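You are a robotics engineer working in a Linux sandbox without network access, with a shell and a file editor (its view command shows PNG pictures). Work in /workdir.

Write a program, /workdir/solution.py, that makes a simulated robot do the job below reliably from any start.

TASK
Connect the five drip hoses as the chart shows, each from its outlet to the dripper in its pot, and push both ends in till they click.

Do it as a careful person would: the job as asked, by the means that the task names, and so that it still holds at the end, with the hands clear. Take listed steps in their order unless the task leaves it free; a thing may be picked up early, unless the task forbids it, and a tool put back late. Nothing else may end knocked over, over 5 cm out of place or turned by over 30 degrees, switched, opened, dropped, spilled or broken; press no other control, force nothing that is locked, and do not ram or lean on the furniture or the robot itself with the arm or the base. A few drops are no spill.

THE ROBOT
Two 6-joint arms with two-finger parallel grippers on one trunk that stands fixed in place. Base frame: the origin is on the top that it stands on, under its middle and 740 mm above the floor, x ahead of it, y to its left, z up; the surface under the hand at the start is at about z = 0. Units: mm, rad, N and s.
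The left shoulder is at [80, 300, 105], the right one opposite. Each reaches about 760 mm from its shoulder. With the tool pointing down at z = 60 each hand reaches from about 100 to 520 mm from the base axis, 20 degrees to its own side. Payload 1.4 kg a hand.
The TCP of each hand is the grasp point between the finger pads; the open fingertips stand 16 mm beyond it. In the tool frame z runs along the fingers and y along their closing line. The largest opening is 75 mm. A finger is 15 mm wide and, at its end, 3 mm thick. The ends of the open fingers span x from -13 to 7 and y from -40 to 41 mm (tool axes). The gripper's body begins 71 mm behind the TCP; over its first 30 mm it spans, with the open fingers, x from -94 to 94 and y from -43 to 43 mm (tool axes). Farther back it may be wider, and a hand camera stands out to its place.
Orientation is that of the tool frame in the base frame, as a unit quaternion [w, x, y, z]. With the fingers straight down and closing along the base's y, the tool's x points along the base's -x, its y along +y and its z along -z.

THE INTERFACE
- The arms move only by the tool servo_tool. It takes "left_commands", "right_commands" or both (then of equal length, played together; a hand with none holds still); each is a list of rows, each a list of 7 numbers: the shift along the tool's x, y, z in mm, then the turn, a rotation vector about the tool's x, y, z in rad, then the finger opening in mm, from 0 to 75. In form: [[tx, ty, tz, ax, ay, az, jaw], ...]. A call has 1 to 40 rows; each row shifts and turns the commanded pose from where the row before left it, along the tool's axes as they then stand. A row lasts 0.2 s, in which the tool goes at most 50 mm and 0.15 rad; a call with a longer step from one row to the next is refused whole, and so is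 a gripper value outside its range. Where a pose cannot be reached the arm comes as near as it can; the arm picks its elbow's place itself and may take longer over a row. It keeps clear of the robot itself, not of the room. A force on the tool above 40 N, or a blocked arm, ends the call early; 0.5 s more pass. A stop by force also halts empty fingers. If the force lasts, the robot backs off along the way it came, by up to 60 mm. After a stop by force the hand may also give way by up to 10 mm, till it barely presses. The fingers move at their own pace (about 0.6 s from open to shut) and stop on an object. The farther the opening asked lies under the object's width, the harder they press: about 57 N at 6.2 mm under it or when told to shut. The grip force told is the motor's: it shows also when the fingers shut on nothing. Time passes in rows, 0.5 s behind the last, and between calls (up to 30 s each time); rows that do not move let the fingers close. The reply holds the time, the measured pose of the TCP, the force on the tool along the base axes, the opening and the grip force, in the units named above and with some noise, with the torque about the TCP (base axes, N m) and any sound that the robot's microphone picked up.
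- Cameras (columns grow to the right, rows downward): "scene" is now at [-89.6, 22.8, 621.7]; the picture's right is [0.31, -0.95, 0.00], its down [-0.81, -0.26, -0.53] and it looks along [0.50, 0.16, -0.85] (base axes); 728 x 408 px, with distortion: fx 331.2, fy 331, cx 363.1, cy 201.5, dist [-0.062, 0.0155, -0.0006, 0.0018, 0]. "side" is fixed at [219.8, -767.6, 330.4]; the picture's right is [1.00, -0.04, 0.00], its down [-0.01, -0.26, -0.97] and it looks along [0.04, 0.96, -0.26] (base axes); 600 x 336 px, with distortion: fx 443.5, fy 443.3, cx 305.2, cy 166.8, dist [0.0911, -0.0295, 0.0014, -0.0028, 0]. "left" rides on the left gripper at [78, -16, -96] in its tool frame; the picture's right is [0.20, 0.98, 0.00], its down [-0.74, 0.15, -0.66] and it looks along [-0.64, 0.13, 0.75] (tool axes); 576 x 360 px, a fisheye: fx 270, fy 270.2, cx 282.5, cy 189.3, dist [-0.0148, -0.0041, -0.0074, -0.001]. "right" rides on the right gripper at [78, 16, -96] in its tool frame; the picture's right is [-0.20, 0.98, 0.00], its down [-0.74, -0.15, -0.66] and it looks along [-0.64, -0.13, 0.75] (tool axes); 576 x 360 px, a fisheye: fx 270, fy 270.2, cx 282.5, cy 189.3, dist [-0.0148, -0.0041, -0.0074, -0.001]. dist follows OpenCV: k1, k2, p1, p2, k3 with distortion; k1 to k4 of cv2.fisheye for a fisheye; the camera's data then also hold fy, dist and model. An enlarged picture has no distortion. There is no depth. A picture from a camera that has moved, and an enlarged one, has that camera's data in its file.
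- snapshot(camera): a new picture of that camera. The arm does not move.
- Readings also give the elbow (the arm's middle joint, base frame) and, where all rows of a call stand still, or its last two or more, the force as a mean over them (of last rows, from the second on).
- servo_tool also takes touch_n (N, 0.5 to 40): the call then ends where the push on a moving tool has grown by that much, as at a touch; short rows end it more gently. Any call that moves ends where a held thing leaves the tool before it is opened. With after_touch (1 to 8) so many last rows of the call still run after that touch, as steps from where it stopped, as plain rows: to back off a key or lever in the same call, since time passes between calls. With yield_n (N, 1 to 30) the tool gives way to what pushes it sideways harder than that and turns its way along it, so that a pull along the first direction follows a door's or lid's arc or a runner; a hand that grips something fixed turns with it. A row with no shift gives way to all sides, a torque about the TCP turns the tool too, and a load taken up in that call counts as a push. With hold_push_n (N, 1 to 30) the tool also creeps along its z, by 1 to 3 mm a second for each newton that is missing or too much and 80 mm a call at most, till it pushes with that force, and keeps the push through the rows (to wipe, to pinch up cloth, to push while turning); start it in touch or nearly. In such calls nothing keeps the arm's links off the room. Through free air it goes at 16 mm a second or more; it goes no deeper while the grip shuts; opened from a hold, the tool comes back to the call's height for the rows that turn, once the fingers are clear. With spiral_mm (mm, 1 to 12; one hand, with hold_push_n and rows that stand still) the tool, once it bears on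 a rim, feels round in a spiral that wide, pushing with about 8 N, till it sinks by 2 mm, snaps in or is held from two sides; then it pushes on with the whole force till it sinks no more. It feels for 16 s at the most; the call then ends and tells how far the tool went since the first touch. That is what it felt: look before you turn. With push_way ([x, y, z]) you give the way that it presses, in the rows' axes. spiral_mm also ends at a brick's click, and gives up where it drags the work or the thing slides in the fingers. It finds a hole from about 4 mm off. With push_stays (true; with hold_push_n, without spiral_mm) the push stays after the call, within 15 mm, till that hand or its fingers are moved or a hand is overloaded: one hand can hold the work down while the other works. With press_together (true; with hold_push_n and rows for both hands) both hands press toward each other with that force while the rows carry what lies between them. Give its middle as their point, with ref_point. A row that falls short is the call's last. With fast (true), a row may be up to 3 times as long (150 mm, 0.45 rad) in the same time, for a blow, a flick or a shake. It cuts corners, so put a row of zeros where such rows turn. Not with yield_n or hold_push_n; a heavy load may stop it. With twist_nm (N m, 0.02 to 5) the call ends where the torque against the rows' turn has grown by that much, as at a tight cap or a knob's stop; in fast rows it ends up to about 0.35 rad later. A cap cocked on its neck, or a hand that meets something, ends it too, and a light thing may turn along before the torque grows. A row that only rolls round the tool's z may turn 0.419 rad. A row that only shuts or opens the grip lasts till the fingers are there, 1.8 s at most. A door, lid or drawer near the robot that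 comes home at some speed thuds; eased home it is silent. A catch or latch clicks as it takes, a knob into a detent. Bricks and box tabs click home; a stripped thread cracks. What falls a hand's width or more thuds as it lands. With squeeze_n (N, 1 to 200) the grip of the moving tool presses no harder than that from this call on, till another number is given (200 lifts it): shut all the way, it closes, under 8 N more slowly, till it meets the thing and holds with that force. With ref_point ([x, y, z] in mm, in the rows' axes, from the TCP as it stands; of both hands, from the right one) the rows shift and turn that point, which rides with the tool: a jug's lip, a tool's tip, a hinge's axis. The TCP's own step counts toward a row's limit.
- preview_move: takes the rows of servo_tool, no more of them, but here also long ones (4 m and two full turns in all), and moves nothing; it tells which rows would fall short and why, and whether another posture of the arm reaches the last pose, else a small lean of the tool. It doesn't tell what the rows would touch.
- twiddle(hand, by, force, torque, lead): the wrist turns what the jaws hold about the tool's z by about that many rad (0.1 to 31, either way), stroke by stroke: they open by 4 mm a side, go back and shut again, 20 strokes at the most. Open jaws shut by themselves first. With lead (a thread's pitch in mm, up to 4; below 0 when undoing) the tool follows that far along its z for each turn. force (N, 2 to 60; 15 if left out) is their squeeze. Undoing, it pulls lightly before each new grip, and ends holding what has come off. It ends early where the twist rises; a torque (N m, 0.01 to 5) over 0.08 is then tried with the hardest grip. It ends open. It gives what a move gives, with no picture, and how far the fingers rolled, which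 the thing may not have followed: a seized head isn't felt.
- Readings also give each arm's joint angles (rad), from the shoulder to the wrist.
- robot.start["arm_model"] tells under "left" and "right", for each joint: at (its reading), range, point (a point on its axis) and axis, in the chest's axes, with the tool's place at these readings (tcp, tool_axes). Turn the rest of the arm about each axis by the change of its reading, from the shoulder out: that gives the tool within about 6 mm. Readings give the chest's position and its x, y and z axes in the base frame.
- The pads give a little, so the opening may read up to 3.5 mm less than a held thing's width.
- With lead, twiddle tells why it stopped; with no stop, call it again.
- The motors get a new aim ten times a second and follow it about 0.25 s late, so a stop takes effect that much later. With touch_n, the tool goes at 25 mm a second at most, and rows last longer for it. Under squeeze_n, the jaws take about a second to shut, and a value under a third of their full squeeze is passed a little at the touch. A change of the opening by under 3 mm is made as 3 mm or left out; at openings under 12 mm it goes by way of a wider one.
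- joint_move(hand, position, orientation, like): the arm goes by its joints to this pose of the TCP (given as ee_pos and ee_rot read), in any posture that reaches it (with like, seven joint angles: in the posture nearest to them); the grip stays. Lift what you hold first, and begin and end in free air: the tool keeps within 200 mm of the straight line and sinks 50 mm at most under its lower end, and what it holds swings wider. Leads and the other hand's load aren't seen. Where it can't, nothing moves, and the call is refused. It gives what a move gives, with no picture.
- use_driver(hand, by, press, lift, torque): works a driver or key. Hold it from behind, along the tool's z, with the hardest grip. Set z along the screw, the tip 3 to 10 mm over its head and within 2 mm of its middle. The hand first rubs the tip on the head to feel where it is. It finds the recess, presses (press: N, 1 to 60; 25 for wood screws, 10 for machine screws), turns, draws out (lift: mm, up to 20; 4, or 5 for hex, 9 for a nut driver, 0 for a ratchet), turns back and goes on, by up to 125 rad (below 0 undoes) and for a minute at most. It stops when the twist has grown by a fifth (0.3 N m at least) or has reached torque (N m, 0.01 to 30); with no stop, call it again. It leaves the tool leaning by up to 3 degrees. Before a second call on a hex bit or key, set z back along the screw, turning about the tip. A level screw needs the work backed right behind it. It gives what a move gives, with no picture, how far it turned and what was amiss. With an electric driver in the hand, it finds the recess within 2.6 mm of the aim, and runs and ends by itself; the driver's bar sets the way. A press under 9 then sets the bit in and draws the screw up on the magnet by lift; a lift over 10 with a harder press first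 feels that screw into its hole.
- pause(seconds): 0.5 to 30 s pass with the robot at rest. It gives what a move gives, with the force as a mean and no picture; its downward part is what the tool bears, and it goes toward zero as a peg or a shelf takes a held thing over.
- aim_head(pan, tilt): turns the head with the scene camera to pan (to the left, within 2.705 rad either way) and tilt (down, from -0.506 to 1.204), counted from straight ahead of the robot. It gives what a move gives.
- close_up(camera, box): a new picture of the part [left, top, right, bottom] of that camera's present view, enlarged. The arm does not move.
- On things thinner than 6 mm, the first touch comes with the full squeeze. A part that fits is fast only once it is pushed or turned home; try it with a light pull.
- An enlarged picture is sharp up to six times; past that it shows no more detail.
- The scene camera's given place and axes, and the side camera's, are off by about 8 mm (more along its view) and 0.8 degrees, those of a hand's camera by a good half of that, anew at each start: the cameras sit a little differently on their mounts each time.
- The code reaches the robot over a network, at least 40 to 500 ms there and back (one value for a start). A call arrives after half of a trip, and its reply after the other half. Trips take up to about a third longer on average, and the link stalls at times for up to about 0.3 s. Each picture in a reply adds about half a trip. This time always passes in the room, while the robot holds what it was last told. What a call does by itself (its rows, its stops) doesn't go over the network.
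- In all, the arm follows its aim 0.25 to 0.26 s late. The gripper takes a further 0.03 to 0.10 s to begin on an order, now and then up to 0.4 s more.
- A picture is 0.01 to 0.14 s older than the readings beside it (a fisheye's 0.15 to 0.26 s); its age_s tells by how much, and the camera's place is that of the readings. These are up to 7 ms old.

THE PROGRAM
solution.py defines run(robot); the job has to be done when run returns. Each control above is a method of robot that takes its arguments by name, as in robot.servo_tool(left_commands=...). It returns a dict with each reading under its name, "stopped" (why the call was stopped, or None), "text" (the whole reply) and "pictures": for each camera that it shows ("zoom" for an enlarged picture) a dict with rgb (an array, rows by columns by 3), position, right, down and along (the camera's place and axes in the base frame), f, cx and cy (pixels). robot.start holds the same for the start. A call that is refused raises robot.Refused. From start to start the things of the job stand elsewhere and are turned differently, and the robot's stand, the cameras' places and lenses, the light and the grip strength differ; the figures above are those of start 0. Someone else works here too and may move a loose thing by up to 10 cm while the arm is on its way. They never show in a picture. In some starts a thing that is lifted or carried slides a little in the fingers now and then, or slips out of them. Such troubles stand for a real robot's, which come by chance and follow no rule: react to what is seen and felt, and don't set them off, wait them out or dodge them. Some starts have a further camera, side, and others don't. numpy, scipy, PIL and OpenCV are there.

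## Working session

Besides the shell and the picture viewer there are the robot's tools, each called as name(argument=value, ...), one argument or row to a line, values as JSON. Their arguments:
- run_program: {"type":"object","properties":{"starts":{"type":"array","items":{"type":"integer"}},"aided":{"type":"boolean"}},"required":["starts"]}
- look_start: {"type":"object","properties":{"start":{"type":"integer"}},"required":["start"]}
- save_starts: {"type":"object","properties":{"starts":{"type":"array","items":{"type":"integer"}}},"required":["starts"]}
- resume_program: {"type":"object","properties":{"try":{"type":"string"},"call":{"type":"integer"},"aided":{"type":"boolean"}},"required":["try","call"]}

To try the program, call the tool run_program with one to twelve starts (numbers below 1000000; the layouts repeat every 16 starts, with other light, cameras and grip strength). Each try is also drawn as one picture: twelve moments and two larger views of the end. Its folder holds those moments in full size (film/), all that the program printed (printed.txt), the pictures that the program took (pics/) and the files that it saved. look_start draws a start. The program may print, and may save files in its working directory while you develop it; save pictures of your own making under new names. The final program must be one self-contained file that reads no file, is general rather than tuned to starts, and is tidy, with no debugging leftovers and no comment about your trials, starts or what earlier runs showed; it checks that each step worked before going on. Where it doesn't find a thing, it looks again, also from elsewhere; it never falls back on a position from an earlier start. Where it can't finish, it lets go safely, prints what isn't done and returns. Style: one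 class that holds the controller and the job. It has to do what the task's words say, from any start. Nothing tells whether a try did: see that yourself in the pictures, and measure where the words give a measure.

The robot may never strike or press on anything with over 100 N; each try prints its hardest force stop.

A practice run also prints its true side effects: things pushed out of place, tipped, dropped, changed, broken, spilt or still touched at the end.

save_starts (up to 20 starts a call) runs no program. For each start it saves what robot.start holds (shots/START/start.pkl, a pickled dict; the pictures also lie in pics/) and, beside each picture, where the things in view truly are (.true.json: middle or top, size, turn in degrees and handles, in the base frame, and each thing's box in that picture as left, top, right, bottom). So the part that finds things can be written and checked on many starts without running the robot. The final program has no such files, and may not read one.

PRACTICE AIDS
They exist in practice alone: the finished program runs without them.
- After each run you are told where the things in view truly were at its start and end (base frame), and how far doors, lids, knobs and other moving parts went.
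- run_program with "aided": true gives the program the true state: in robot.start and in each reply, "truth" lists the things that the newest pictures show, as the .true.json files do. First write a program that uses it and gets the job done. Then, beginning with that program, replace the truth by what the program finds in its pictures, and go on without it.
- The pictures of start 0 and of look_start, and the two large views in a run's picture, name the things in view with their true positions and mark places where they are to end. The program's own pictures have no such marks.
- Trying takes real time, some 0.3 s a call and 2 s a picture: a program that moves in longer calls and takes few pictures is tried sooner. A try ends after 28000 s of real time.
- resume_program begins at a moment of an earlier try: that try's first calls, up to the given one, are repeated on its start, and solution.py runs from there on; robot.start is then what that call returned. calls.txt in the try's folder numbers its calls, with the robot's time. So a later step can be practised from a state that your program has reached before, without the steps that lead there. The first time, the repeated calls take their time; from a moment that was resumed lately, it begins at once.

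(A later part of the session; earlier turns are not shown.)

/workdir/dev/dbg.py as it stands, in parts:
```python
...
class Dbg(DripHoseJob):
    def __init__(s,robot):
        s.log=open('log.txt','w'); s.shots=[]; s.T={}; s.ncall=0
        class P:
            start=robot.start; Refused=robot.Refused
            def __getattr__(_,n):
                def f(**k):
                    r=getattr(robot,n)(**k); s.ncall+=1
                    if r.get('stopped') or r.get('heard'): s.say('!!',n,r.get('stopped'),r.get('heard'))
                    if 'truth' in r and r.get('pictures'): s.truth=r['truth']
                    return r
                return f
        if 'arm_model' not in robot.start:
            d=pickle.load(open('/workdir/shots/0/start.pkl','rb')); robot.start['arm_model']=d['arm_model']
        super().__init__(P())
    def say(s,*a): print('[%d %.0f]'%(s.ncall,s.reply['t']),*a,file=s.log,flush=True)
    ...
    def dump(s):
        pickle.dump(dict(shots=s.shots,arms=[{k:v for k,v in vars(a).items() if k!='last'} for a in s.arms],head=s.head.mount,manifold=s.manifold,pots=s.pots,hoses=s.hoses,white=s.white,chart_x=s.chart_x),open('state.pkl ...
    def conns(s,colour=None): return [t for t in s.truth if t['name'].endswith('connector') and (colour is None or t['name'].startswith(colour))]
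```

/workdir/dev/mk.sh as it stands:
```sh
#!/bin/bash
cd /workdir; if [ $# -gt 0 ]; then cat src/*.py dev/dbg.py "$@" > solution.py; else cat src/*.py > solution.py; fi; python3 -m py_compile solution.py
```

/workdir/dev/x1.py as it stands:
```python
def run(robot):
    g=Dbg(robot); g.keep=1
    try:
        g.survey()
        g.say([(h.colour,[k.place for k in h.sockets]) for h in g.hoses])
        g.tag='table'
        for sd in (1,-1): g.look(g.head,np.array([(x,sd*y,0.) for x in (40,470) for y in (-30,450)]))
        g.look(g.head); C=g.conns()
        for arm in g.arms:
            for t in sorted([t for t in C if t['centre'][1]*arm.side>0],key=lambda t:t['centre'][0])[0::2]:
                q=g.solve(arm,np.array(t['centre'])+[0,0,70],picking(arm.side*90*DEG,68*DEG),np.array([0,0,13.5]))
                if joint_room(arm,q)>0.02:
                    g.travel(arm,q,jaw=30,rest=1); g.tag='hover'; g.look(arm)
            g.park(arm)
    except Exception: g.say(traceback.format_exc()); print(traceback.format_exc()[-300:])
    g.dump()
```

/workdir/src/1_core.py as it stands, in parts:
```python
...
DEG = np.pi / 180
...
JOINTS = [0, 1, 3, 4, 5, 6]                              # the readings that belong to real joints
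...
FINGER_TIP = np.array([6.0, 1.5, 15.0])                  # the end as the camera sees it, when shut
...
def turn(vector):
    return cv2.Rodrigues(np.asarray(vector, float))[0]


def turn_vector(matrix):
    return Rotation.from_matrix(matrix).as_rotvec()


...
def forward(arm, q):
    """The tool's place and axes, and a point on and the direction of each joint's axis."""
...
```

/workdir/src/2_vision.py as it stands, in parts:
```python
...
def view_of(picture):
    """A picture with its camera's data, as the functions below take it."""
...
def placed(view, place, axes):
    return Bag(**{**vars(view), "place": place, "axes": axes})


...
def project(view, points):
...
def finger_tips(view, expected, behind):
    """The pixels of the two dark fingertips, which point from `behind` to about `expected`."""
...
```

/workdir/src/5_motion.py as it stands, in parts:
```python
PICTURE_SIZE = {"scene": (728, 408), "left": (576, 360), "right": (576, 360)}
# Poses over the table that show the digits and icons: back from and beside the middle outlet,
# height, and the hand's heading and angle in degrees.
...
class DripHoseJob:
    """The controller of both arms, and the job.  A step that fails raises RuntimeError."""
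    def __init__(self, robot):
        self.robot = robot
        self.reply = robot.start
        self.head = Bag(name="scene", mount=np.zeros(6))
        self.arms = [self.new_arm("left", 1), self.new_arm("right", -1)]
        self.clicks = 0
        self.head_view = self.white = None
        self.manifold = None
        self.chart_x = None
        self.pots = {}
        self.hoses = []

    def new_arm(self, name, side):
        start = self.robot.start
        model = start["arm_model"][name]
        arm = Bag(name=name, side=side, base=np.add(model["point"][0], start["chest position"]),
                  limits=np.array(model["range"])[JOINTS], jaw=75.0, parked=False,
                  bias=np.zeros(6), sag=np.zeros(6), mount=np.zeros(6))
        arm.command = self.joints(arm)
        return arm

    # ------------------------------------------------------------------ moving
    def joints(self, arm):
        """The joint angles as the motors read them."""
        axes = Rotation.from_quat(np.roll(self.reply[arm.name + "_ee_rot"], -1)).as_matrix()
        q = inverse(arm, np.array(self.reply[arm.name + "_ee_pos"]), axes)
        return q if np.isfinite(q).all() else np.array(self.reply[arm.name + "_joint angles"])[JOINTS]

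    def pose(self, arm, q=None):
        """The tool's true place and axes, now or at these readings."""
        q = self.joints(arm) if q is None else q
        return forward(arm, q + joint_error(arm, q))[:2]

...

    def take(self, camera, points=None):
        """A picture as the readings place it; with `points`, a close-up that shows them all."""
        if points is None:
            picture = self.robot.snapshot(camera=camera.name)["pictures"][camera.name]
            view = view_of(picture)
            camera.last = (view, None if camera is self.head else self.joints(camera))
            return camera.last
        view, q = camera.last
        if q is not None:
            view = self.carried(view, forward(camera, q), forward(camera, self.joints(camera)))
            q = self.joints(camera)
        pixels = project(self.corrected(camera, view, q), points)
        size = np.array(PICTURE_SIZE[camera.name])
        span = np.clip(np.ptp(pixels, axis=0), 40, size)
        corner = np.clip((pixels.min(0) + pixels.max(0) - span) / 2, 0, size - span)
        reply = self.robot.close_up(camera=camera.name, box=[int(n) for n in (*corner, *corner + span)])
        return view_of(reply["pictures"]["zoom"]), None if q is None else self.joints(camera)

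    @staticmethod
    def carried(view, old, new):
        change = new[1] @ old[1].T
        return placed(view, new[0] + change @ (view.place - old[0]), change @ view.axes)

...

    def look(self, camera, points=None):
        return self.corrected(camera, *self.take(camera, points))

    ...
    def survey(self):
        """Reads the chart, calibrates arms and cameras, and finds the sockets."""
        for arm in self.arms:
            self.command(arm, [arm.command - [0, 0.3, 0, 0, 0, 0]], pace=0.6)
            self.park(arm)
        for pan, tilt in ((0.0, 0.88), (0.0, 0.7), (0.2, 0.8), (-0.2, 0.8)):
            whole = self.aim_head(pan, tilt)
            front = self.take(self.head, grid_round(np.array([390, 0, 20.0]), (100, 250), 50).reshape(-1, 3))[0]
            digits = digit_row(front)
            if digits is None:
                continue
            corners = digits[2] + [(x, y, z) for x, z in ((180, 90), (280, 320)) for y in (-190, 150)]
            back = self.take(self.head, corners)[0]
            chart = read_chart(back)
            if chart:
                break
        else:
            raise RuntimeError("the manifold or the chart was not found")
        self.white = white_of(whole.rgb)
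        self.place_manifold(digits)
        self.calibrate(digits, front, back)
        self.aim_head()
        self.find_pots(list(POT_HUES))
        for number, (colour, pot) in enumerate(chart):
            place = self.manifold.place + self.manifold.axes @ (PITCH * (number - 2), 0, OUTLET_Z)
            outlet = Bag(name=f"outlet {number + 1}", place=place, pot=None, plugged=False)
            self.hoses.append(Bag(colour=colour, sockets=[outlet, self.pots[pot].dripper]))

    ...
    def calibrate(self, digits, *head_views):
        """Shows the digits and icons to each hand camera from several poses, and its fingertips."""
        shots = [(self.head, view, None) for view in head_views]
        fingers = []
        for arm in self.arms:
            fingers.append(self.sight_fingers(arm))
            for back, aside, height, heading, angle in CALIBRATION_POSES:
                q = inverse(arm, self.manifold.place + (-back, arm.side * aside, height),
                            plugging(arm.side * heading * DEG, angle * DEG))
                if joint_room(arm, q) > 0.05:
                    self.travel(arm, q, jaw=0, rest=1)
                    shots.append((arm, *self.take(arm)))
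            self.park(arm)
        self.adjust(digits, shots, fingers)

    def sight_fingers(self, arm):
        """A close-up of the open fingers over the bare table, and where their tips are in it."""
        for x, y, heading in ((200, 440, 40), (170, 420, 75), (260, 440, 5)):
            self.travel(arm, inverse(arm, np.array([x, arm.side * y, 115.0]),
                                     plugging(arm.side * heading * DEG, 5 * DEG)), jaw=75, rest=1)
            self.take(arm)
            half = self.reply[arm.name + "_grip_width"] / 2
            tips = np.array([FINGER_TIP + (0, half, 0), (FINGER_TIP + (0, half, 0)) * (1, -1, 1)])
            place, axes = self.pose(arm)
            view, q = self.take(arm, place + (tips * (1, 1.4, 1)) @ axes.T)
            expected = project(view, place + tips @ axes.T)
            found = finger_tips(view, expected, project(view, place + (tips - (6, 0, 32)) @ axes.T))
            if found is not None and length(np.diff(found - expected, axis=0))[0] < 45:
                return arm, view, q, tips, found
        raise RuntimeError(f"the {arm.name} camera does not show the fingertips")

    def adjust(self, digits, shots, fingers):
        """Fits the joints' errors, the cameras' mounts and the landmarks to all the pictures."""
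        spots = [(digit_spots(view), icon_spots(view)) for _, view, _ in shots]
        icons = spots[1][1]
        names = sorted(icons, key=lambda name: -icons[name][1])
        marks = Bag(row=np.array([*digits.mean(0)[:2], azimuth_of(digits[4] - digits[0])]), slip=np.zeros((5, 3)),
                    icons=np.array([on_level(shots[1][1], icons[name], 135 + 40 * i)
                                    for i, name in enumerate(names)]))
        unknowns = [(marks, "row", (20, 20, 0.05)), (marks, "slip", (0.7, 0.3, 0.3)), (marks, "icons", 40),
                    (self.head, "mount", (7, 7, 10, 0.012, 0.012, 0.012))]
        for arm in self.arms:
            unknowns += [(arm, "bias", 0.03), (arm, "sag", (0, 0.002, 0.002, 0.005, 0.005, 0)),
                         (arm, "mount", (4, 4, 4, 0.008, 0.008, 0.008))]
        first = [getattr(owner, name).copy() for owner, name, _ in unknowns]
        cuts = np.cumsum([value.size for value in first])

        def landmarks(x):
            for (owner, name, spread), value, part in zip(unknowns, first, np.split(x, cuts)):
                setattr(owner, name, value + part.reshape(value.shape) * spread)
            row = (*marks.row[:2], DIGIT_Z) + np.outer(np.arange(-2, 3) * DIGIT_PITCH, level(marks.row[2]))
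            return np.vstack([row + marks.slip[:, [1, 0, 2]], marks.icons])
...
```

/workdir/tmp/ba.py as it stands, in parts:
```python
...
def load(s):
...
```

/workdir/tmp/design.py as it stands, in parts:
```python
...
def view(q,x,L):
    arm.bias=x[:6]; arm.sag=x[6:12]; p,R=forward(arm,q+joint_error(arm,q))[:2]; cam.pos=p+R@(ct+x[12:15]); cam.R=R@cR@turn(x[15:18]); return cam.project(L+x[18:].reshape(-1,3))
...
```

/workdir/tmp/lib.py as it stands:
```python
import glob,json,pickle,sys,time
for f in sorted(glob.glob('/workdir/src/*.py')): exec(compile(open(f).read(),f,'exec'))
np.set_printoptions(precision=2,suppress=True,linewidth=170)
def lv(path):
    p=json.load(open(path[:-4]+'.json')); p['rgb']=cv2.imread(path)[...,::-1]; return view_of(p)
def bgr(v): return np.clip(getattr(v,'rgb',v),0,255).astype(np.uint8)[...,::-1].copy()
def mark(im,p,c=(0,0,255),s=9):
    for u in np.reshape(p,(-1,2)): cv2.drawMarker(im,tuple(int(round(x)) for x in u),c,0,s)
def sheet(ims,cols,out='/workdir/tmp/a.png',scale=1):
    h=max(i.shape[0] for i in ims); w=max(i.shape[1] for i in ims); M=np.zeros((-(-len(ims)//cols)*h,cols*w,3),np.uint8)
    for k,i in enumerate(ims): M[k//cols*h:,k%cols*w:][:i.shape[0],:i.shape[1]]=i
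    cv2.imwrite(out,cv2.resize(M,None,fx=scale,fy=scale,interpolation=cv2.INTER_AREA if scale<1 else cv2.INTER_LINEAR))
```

View /workdir/tmp/a.png

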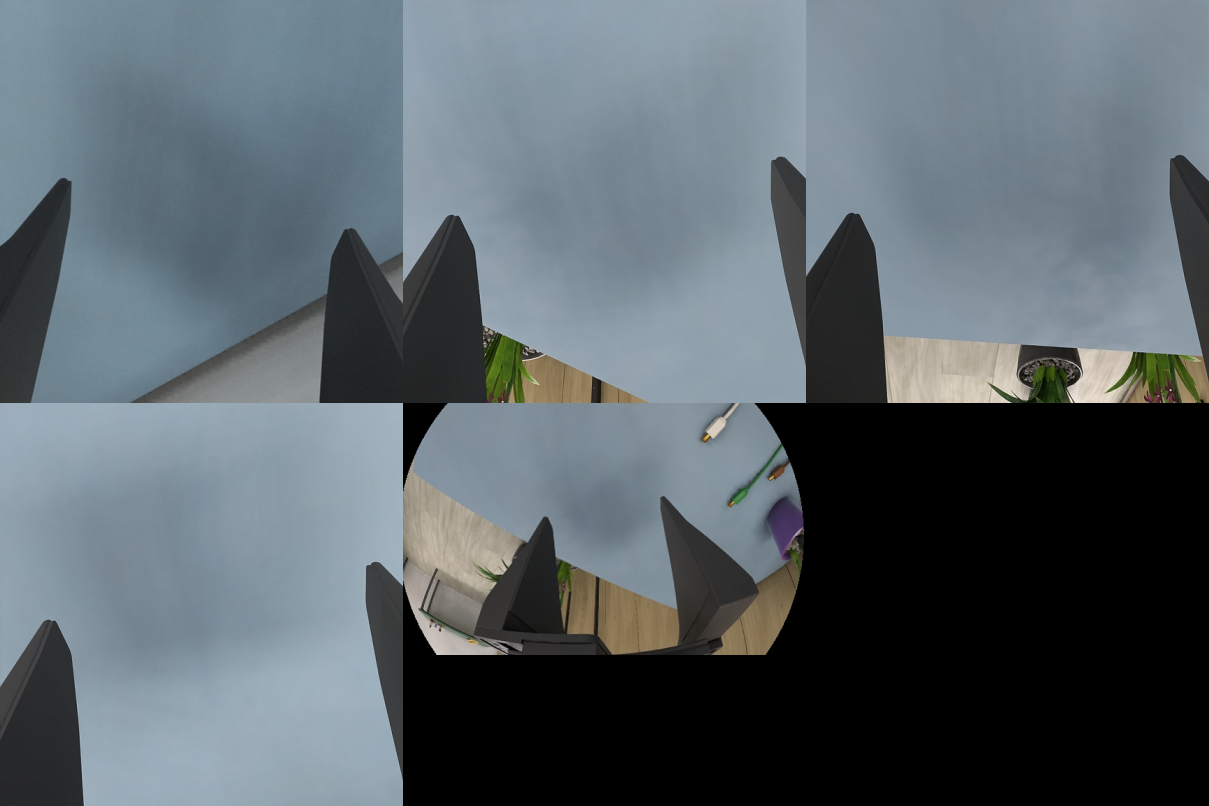

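```bash
cd /workdir && cat > tmp/t.py <<'EOF'
exec(open('/workdir/tmp/lib.py').read())
d=pickle.load(open('runs/018_start4/state.pkl','rb'))
ims=[]
zs=[s for s in d['shots'] if s['zoom'] and s['cam']!='scene']
for s,n in zip(zs,('015','039','043','046')):
    v=lv(f'runs/018_start4/pics/{n}_zoom.png')
    place,axes=s['tool']; half=37.4
    tips=np.array([FINGER_TIP + (0, half, 0), (FINGER_TIP + (0, half, 0)) * (1, -1, 1)])
    e=project(v,place+tips@axes.T); b=project(v, place + (tips - (6, 0, 32)) @ axes.T)
    f=finger_tips(v,e,b); print(n,e.ravel(),b.ravel(),f.ravel(),v.focal)
    im=bgr(v); mark(im,e); mark(im,b,(0,255,0)); mark(im,f,(0,255,255)); ims.append(im)
sheet(ims,4,scale=.55)
EOF
python3 tmp/t.py
```

```text
015 [498.53 324.66  91.03 254.92] [526.88 468.39  44.72 399.15] [497.31 328.03  93.53 257.06] [709.2 709.2]
039 [488.07 253.79  79.98 325.19] [533.95 398.46  52.12 469.49] [535.66 226.37  73.12 308.98] [716.7 716.7]
043 [487.36 254.15  80.45 325.13] [533.9  398.93  53.34 469.36] [529.26 224.1   69.05 306.31] [713.6 713.6]
046 [486.26 252.38  78.46 323.95] [532.11 396.23  50.1  467.41] [532.86 229.59  72.72 311.8 ] [712.7 712.7]
```

View /workdir/tmp/a.png

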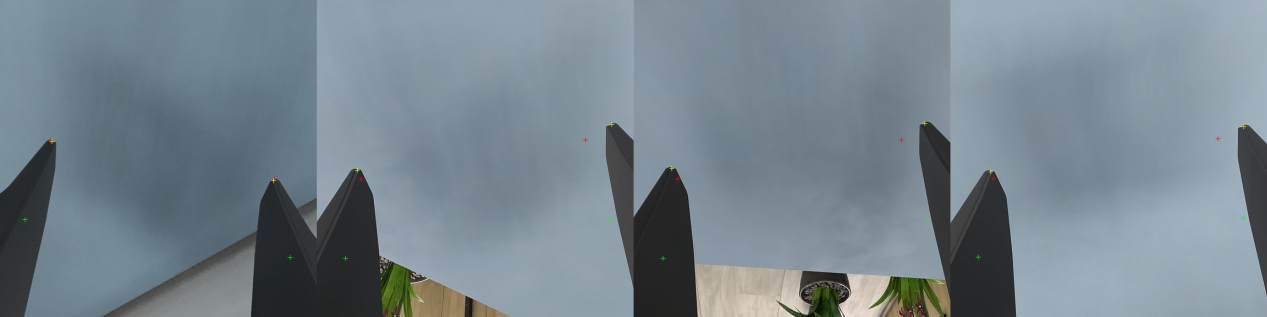

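```bash
cd /workdir && cat > tmp/t.py <<'EOF'
exec(open('/workdir/tmp/lib.py').read())
np.set_printoptions(precision=4)
d=pickle.load(open('runs/018_start4/state.pkl','rb'))
A={a['name']:Bag(**a) for a in d['arms']}
for s in d['shots']:
    if s['cam']=='scene': continue
    p,R=forward(A[s['cam']],s['q'])[:2]
    print(s['n'],s['cam'],s['zoom'],((s['raw']['place']-p)@R).round(2),(turn_vector(R.T@s['raw']['axes'])/DEG).round(2))
for k in (0,1,4,13):
    st=pickle.load(open(f'shots/{k}/start.pkl','rb'))
    for n in ('left','right'):
        R=Rotation.from_quat(np.roll(st[n+'_ee_rot'],-1)).as_matrix(); v=view_of(st['pictures'][n])
        print(k,n,((v.place-st[n+'_ee_pos'])@R).round(2),(turn_vector(R.T@v.axes)/DEG).round(2))
print(st['left_ee_rot'],st['left_ee_pos'],{k:v for k,v in st['pictures']['left'].items() if k!='rgb'})
EOF
python3 tmp/t.py
```

```text
12 left False [ 78.3  -16.6  -96.18] [-34.24 -27.88  74.88]
13 left True [ 78.37 -16.53 -96.18] [-34.22 -27.87  74.89]
15 left False [ 78.19 -16.32 -96.63] [-34.31 -28.03  74.8 ]
17 left False [ 78.43 -15.93 -96.21] [-34.25 -28.02  74.81]
19 left False [ 78.41 -16.35 -96.12] [-34.42 -28.04  74.77]
21 left False [ 78.1  -16.34 -96.35] [-34.39 -27.98  74.71]
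23 left False [ 78.33 -16.14 -95.94] [-34.4  -27.96  74.74]
25 left False [ 78.19 -15.95 -96.33] [-34.32 -27.95  74.79]
27 left False [ 78.45 -15.42 -96.28] [-34.21 -28.04  74.88]
31 right False [ 79.17  17.24 -96.84] [-29.59 -36.22  96.87]
32 right True [ 79.17  17.24 -96.84] [-29.59 -36.22  96.87]
34 right False [ 79.68  16.6  -96.39] [-29.55 -36.26  96.89]
35 right True [ 79.68  16.6  -96.39] [-29.55 -36.26  96.89]
37 right False [ 78.16  17.27 -96.87] [-29.46 -36.24  96.89]
38 right True [ 78.06  17.27 -96.86] [-29.46 -36.24  96.88]
0 left [ 77.98 -16.23 -96.02] [-34.39 -27.99  74.79]
0 right [ 78.81  15.67 -96.68] [-29.5  -36.27  96.85]
1 left [ 78.13 -16.06 -96.  ] [-34.26 -28.12  74.8 ]
1 right [ 79.24  16.62 -96.69] [-29.44 -36.43  96.75]
4 left [ 78.45 -16.72 -96.16] [-34.5  -28.    74.79]
4 right [ 78.31  17.48 -96.76] [-29.51 -36.13  96.89]
13 left [ 78.41 -15.95 -96.25] [-34.34 -28.08  74.64]
13 right [ 79.09  15.98 -96.62] [-29.56 -36.39  96.78]
[-0.01, 0.001, 1.0, 0.0] [386.5, 221.6, 126.0] {'position': array([310. , 205.8, 223.8]), 'right': array([-0.2011,  0.9795,  0.0024]), 'down': array([0.7509, 0.1527, 0.6426]), 'along': array([ 0.6291,  0.131 , -0.7662]), 'f': 270.0, 'cx': 282.5, 'cy': 189.3, 'fy': 270.2, 'dist': array([-0.0148, -0.0041, -0.0074, -0.001 ]), 'model': 'fisheye', 'age_s': 0.241}
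```

```bash
cd /workdir && cat > tmp/t.py <<'EOF'
exec(open('/workdir/tmp/lib.py').read())
np.set_printoptions(precision=2)
class R_: pass
for n in ('left','right'):
    M=[];M2=[];D=[]
    for k in range(16):
        st=pickle.load(open(f'shots/{k}/start.pkl','rb')); r=R_(); r.start=st; g=DripHoseJob(r); arm=g.arms[n=='right']
        R=Rotation.from_quat(np.roll(st[n+'_ee_rot'],-1)).as_matrix(); v=view_of(st['pictures'][n])
        M.append([*((v.place-st[n+'_ee_pos'])@R),*(turn_vector(R.T@v.axes)/DEG)])
        qj=np.array(st[n+'_joint angles'])[JOINTS]; p,R2=forward(arm,qj)[:2]
        M2.append([*((v.place-p)@R2),*(turn_vector(R2.T@v.axes)/DEG)])
        D.append([*((g.joints(arm)-qj)*1000),*(p-st[n+'_ee_pos'])])
    print(n,np.mean(M,0),np.std(M,0)); print(np.mean(M2,0),np.std(M2,0)); print(np.mean(D,0),np.std(D,0))
print(st['arm_model']['left'].keys(), st['left_joint angles'])
EOF
python3 tmp/t.py; grep -n "joint angles\|ee_rot" dev/base.py | head
```

```text
left [ 78.19 -16.17 -96.22 -34.35 -27.99  74.72] [0.18 0.21 0.16 0.09 0.1  0.07]
[ 78.08 -16.21 -96.18 -34.38 -28.    74.66] [0.15 0.28 0.16 0.06 0.1  0.07]
[-0.22  0.06 -0.21 -0.4  -0.02  0.72 -0.14 -0.03 -0.01] [0.84 1.18 1.45 1.06 0.91 0.95 0.23 0.26 0.21]
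right [ 78.63  16.38 -96.68 -29.46 -36.25  96.81] [0.81 0.71 0.22 0.08 0.12 0.05]
[ 78.69  16.31 -96.53 -29.47 -36.25  96.83] [0.69 0.78 0.3  0.1  0.11 0.08]
[-0.38 -0.44  1.23 -0.9  -0.26  0.06  0.06  0.08  0.15] [0.64 1.27 1.21 1.   0.97 0.76 0.26 0.23 0.29]
dict_keys(['at', 'range', 'point', 'axis', 'slides', 'tcp', 'tool_axes']) [0.009, 0.442, 0.0, 1.318, 1.412, 1.564, 0.01]
91:    def pose(s,h): return np.array(s.r[h+'_ee_pos']),qmat(s.r[h+'_ee_rot'])
92:    def q(s,h): return np.array(s.r[h+'_joint angles'])[IDX]
```

```bash
cd /workdir && cat > tmp/t.py <<'EOF'
exec(open('/workdir/tmp/lib.py').read())
d=pickle.load(open('runs/018_start4/state.pkl','rb'))
zs=[s for s in d['shots'] if s['zoom'] and s['cam']!='scene']
for s,n in zip(zs,('015','039','043','046')):
    v=lv(f'runs/018_start4/pics/{n}_zoom.png')
    place,axes=s['tool']; half=37.4
    tips=np.array([FINGER_TIP + (0, half, 0), (FINGER_TIP + (0, half, 0)) * (1, -1, 1)])
    e=project(v,place+tips@axes.T); b=project(v, place + (tips - (6, 0, 32)) @ axes.T)
    f=finger_tips(v,e,b); print(n,((f-v.centre)/v.focal*125).ravel(),((e-v.centre)/v.focal*125).ravel())
EOF
python3 tmp/t.py; sed -n 1,200p tmp/ba.py | head -80
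```

```text
015 [ 35.83  -9.2  -35.33 -21.7 ] [ 36.05  -9.79 -35.77 -22.08]
039 [ 43.23 -26.97 -37.44 -12.56] [ 34.93 -22.19 -36.25  -9.73]
043 [ 43.14 -26.94 -37.48 -12.54] [ 35.8  -21.68 -35.48  -9.24]
046 [ 43.26 -26.98 -37.44 -12.56] [ 35.09 -22.98 -36.43 -10.43]
import sys; sys.path.insert(0,'/workdir/tmp')
from feat import *
from scipy.optimize import least_squares
import copy
def load(s):
    d=f'runs/015_start{s}/'; L,S=pickle.load(open(d+'cal.pkl','rb'))
    fs=[f for f in sorted(glob.glob(d+'pics/*.png')) if '/000_' not in f and ('left' in f or 'right' in f)]
    kin={h:Kin(S['arm_model'][h],np.array(S['chest position'])) for h in('left','right')}
    V=[]; T={}
    for (h,p,r),f in zip(L,fs):
        c=loadcam(f); pose=(np.array(r[h+'_ee_pos']),qmat(r[h+'_ee_rot']))
        V.append(dict(h=h,cam=c,q=np.array(r[h+'_joint angles'])[IDX],pose=pose,B=blobs(c),f=f))
        for t in r['truth']: T[(t['name'],tuple(t['centre']))]=t
    LM=[]
    m=[t for (n,_),t in T.items() if n=='drip manifold'][0]; c=np.array(m['centre']); a=np.radians(m['yaw']); u=np.array([np.cos(a),np.sin(a),0]); w=np.cross(UP,u)
    for i in range(5):
        LM.append(('digit',c*[1,1,0]+u*(-111+50*i)-w*13+UP*20,8)); LM.append(('pin',c*[1,1,0]+u*(-111+50*i)+w*9+UP*40,6))
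    for (n,_),t in T.items():
        if n.endswith('connector'):
            hs=[x for (nn,_),x in T.items() if nn==n.split()[0]+' drip hose'][0]; cc=np.array(t['centre']); e=min(hs['corners'],key=lambda k:np.linalg.norm(k-cc))
            dd=unit((cc-e)*[1,1,0]); a=np.radians(t['yaw']); cand=[np.array([np.cos(a+k*np.pi/2),np.sin(a+k*np.pi/2),0]) for k in range(4)]; dd=max(cand,key=lambda v:v@dd)
            LM.append(('pin',cc+dd*13.5,0.7))
    for name in('blue','red','purple','yellow','orange'):
        R=[(v['cam'].pos,v['cam'].ray(p)) for v in V for n,p in v['B'] if n==name]
        if len(R)>3:
            P,e=tri(R); R=[r for r,x in zip(R,e) if x<60]; LM.append((name,tri(R)[0],50))
    return V,LM,kin,m
def gtorque(k,q):
    p,R,pts,axs=k.fk(q,True)
    com=[(pts[1]+pts[2])/2,(pts[2]+pts[3])/2,pts[4],p+R@np.array([-30,0,-100.])]; M=[1.2,1.0,0.5,0.8]; j0=[1,2,3,5]
    return np.array([sum(axs[i]@np.cross((c-pts[i])/1000,[0,0,-9.81*m]) for c,m,j in zip(com,M,j0) if j>=i) for i in range(6)])
def corrected(v,k,x):
    if 'fk0' not in v: v['fk0']=k.fk(v['q']); v['g']=gtorque(k,v['q'])
    p0,R0=v['fk0']; p1,R1=k.fk(v['q']+x[:6]+x[12:18]*v['g'])
    c=copy.copy(v['cam']); t=R0.T@(c.pos-p0)+x[6:9]; Rm=R0.T@c.R@rotv(x[9:12])
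    c.pos=p1+R1@t; c.R=R1@Rm; return c,p1-p0,logr(R1@R0.T)
SIG=np.r_[[.03]*6,[4]*3,[.01]*3,[.001,.004,.004,.03,.03,.03]]
def fit(s):
    V,LM,kin,m=load(s); P0=np.array([l[1] for l in LM]); sg=np.array([l[2] for l in LM])[:,None]
    x=np.r_[np.zeros(36),P0.ravel()]; off={'left':0,'right':18}
    for it,gate in enumerate((0,14,8,5,3,3)):
        obs=[]; P=x[36:].reshape(-1,3)
        for v in V:
            c=corrected(v,kin[v['h']],x[off[v['h']]:][:18])[0]; U=c.project(P); 
            if not v['B']: obs.append(([],np.zeros((0,2)))); continue
            B=np.array([b for _,b in v['B']]); same=np.array([[n==l[0] for n,_ in v['B']] for l in LM])
            D=B[None]-U[:,None]; sh=np.zeros(2)
            if gate==0:
                cand=D[same&(np.linalg.norm(D,axis=-1)<35)]
                if len(cand): sh=max(cand,key=lambda d:np.sum((np.exp(-np.sum((D-d)**2,-1)/72)*same).max(1))-np.linalg.norm(d)/40)
            E=np.linalg.norm(D-sh,axis=-1)+1e3*~same; j=E.argmin(1); i=np.nonzero(E.min(1)<(gate or 8))[0]
            obs.append((i,B[j[i]]))
        def res(x):
            P=x[36:].reshape(-1,3); r=[x[:18]/SIG,x[18:36]/SIG,((P-P0)/sg).ravel()]
            for v,(i,b) in zip(V,obs):
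                if len(i):
                    e=(corrected(v,kin[v['h']],x[off[v['h']]:][:18])[0].project(P[i])-b).ravel(); r.append(np.sign(e)*np.sqrt(4*np.log1p(e*e/4)))
            return np.concatenate(r)
        o=least_squares(res,x,x_scale=np.r_[SIG,SIG,np.ones(len(P0)*3)*3],max_nfev=12); x=o.x
    e=o.fun[36+P0.size:]; print('start',s,'n',len(e)//2,'rms',e.std().round(2))
    for h in off:
        y=x[off[h]:][:18]; print(h,'dq',np.degrees(y[:6]),'mount',y[6:9],np.degrees(y[9:12]),'sag',y[12:]*1000)
        for v in [v for v in V if v['h']==h][::3]:
            c,dp,dr=corrected(v,kin[h],y); print('   ',v['pose'][0],'dp',dp,'dr',np.degrees(dr),'g',v['g'])
    P=x[36:].reshape(-1,3); a=np.radians(m['yaw']); u=np.array([np.cos(a),np.sin(a),0]); Rm=np.array([u,np.cross(UP,u),UP])
    print(((P[:10]-np.array(m['centre'])*[1,1,0])@Rm.T).reshape(5,6)); print(P[-5:])
    pickle.dump(x,open(f'tmp/ba{s}.pkl','wb'))
if __name__=='__main__':
    for s in sys.argv[1:]: fit(int(s))
```

```bash
cd /workdir && python3 - <<'EOF'
import re
p='src/5_motion.py'; s=open(p).read()
a=s.index("    def take(self"); b=s.index("    def look(self")
s=s[:a]+'''    def take(self, camera, points=None):
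        """A picture and the arm's readings for it; with `points`, a close-up that shows them all."""
        q = None if camera is self.head else self.joints(camera)
        if points is None:
            camera.view = view_of(self.robot.snapshot(camera=camera.name)["pictures"][camera.name])
            return camera.view, q
        pixels = project(self.corrected(camera, camera.view, q), points)
        size = np.array(camera.view.rgb.shape[1::-1])
        span = np.clip(np.ptp(pixels, axis=0), 40, size)
        corner = np.clip((pixels.min(0) + pixels.max(0) - span) / 2, 0, size - span)
        box = [int(n) for n in (*corner, *corner + span)]
        return view_of(self.robot.close_up(camera=camera.name, box=box)["pictures"]["zoom"]), q

    def corrected(self, camera, view, q):
        """The view from where the camera truly is."""
        place, axes = view.place, view.axes
        if q is not None:
            tool, frame = self.pose(camera, q)
            place, axes = tool + frame @ camera.eye, frame @ camera.gaze
        return placed(view, place + axes @ camera.mount[:3], axes @ turn(camera.mount[3:]))

'''+s[b:]
s=s.replace('''PICTURE_SIZE = {"scene": (728, 408), "left": (576, 360), "right": (576, 360)}\n''','')
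s=s.replace('''        arm.command = self.joints(arm)
        return arm
''','''        arm.command, arm.view = self.joints(arm), view_of(start["pictures"][name])
        place, axes = self.pose(arm)
        arm.eye, arm.gaze = (arm.view.place - place) @ axes, axes.T @ arm.view.axes
        return arm
''')
s=s.replace("self.head_view = self.white = None","self.white = None")
s=s.replace("            self.take(arm)\n            half =","            half =")
s=s.replace("(tips * (1, 1.4, 1))","(tips * (1, 1.7, 1))").replace("axis=0))[0] < 45:","axis=0))[0] < 110:")
s=s.replace("(7, 7, 10, 0.012, 0.012, 0.012)","(7, 7, 16, 0.012, 0.012, 0.012)").replace("(4, 4, 4, 0.008, 0.008, 0.008)","(4, 4, 9, 0.008, 0.008, 0.008)")
s=s.replace("for y in (-190, 150)]","for y in (-240, 170)]")
open(p,'w').write(s)
p='dev/dbg.py'; s=open(p).read()
s=s.replace("if k!='last'","if k!='view'")
s=s.replace("""robot.start['arm_model']=d['arm_model']
""","""robot.start['arm_model']=d['arm_model']; robot.start['pictures']=d['pictures']
""")
open(p,'w').write(s)
EOF
dev/mk.sh dev/x1.py
```

```text
(no output)
```

run_program(
  starts=[4],
  aided=true,
)

```text
start 4: the program ran to its end; ended at 126 s after 70 calls; force stops 0; side effects: none; picture: runs/019_start4/film.png
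truly, at the start (base frame, mm): green drip hose middle [323.0, -127.0, 3.0]; green hose connector middle [289.0, 97.0, 6.0], turned -171.0 degrees; green hose connector middle [359.0, -351.0, 6.0], turned -171.0 degrees; black drip hose middle [351.0, 43.0, 3.0]; black hose connector middle [359.0, 269.0, 6.0], turned 175.0 degrees; black hose connector middle [340.0, -184.0, 6.0], turned -1.0 degrees; white drip hose middle [223.0, -110.0, 4.0]; white hose connector middle [182.0, 110.0, 6.0], turned -160.0 degrees; white hose connector middle [250.0, -334.0, 6.0], turned -168.0 degrees; brown drip hose middle [368.0, -42.0, 3.0]; brown hose connector middle [373.0, 185.0, 6.0], turned 177.0 degrees; brown hose connector middle [370.0, -268.0, 6.0], turned 180.0 degrees; grey drip hose middle [201.0, 35.0, 3.0]; grey hose connector middle [265.0, 252.0, 6.0], turned 164.0 degrees; grey hose connector middle [142.0, -183.0, 6.0], turned 163.0 degrees; red orchid pot middle [466.0, 254.0, 74.0], turned -68.0 degrees
truly, at the end (base frame, mm): green drip hose middle [323.0, -127.0, 3.0]; green hose connector middle [289.0, 97.0, 6.0], turned -171.0 degrees; green hose connector middle [359.0, -351.0, 6.0], turned -171.0 degrees; black drip hose middle [351.0, 43.0, 3.0]; black hose connector middle [359.0, 269.0, 6.0], turned 175.0 degrees; black hose connector middle [340.0, -184.0, 6.0], turned -1.0 degrees; white drip hose middle [223.0, -110.0, 4.0]; white hose connector middle [182.0, 110.0, 6.0], turned -160.0 degrees; white hose connector middle [250.0, -334.0, 6.0], turned -168.0 degrees; brown drip hose middle [368.0, -42.0, 3.0]; brown hose connector middle [373.0, 185.0, 6.0], turned 177.0 degrees; brown hose connector middle [370.0, -268.0, 6.0],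 turned 180.0 degrees; grey drip hose middle [201.0, 35.0, 3.0]; grey hose connector middle [265.0, 252.0, 6.0], turned 164.0 degrees; grey hose connector middle [142.0, -183.0, 6.0], turned 163.0 degrees; red orchid pot middle [466.0, 254.0, 74.0], turned -68.0 degrees
```

```bash
cd /workdir && cat runs/019_start4/log.txt; ls runs/019_start4/pics | grep png | tr '\n' ' '; python3 - <<'EOF'
import pickle
d=pickle.load(open('/workdir/runs/019_start4/state.pkl','rb'))
for t in d['shots'][-1]['truth']: print({k:v for k,v in t.items() if k in('name','centre','yaw','size')})
EOF
```

```text
[46 77] adjust 7.3s head [ 0.9 -2.  -6.9] [-0.9 -0.5 -0.4] manifold [423.   -9.5   0. ]
[46 77] left [-0.9  0.6  0.1  0.5 -0.3 -6. ] [ 0.  -0.3  0.2  6.6 -7.2  0. ] [ 0.5  0.6 -0.7] [ 0.7 -0.3 -0. ]
[46 77] right [ 2.1  0.8 -0.  -1.2  2.8 -1.2] [ 0.  -2.1 -0.8  3.5 -2.2  0. ] [-3.3  1.4 14.5] [ 0.   0.  -0.3]
[51 86] [('green', [array([418.6,  90.4,  44. ]), array([496.2, -23.5,  95. ])]), ('black', [array([420.8,  40.5,  44. ]), array([442.6, 251.3,  95. ])]), ('white', [array([423. ,  -9.5,  44. ]), array([ 457.4, -266.7,   95. ])]), ('brown', [array([425.2, -59.4,  44. ]), array([494.6, 100.1,  95. ])]), ('grey', [array([ 427.4, -109.4,   44. ]), array([ 496.2, -142.7,   95. ])])]
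000_left.png 000_right.png 000_scene.png 000_side.png 010_scene.png 011_zoom.png 012_zoom.png 014_zoom.png 017_left.png 019_left.png 022_left.png 024_left.png 027_left.png 029_left.png 032_left.png 037_zoom.png 040_right.png 042_right.png 045_right.png 047_right.png 050_right.png 052_right.png 055_right.png 061_scene.png 062_zoom.png 063_zoom.png 064_zoom.png 065_zoom.png 066_zoom.png 067_scene.png 070_left.png 072_left.png 074_left.png 080_right.png 082_right.png 084_right.png {'name': 'green drip hose', 'centre': [323.0, -127.0, 3.0]}
{'name': 'green hose connector', 'centre': [289.0, 97.0, 6.0], 'size': [12.0, 12.0, 39.0], 'yaw': -171.0}
{'name': 'green hose connector', 'centre': [359.0, -351.0, 6.0], 'size': [12.0, 12.0, 39.0], 'yaw': -171.0}
{'name': 'black drip hose', 'centre': [351.0, 43.0, 3.0]}
{'name': 'black hose connector', 'centre': [359.0, 269.0, 6.0], 'size': [12.0, 12.0, 39.0], 'yaw': 175.0}
{'name': 'black hose connector', 'centre': [340.0, -184.0, 6.0], 'size': [12.0, 12.0, 39.0], 'yaw': -1.0}
{'name': 'white drip hose', 'centre': [223.0, -110.0, 4.0]}
{'name': 'white hose connector', 'centre': [182.0, 110.0, 6.0], 'size': [12.0, 12.0, 39.0], 'yaw': -160.0}
{'name': 'white hose connector', 'centre': [250.0, -334.0, 6.0], 'size': [12.0, 12.0, 39.0], 'yaw': -168.0}
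{'name': 'brown drip hose', 'centre': [368.0, -42.0, 3.0]}
{'name': 'brown hose connector', 'centre': [373.0, 185.0, 6.0], 'size': [12.0, 12.0, 39.0], 'yaw': 177.0}
{'name': 'brown hose connector', 'centre': [370.0, -268.0, 6.0], 'size': [12.0, 12.0, 39.0], 'yaw': 180.0}
{'name': 'grey drip hose', 'centre': [201.0, 35.0, 3.0]}
{'name': 'grey hose connector', 'centre': [265.0, 252.0, 6.0], 'size': [12.0, 12.0, 39.0], 'yaw': 164.0}
{'name': 'grey hose connector', 'centre': [142.0, -183.0, 6.0], 'size': [12.0, 12.0, 39.0], 'yaw': 163.0}
{'name': 'purple orchid pot', 'centre': [475.0, -275.0, 74.0], 'size': [96.0, 92.0, 149.0], 'yaw': -95.0}
```

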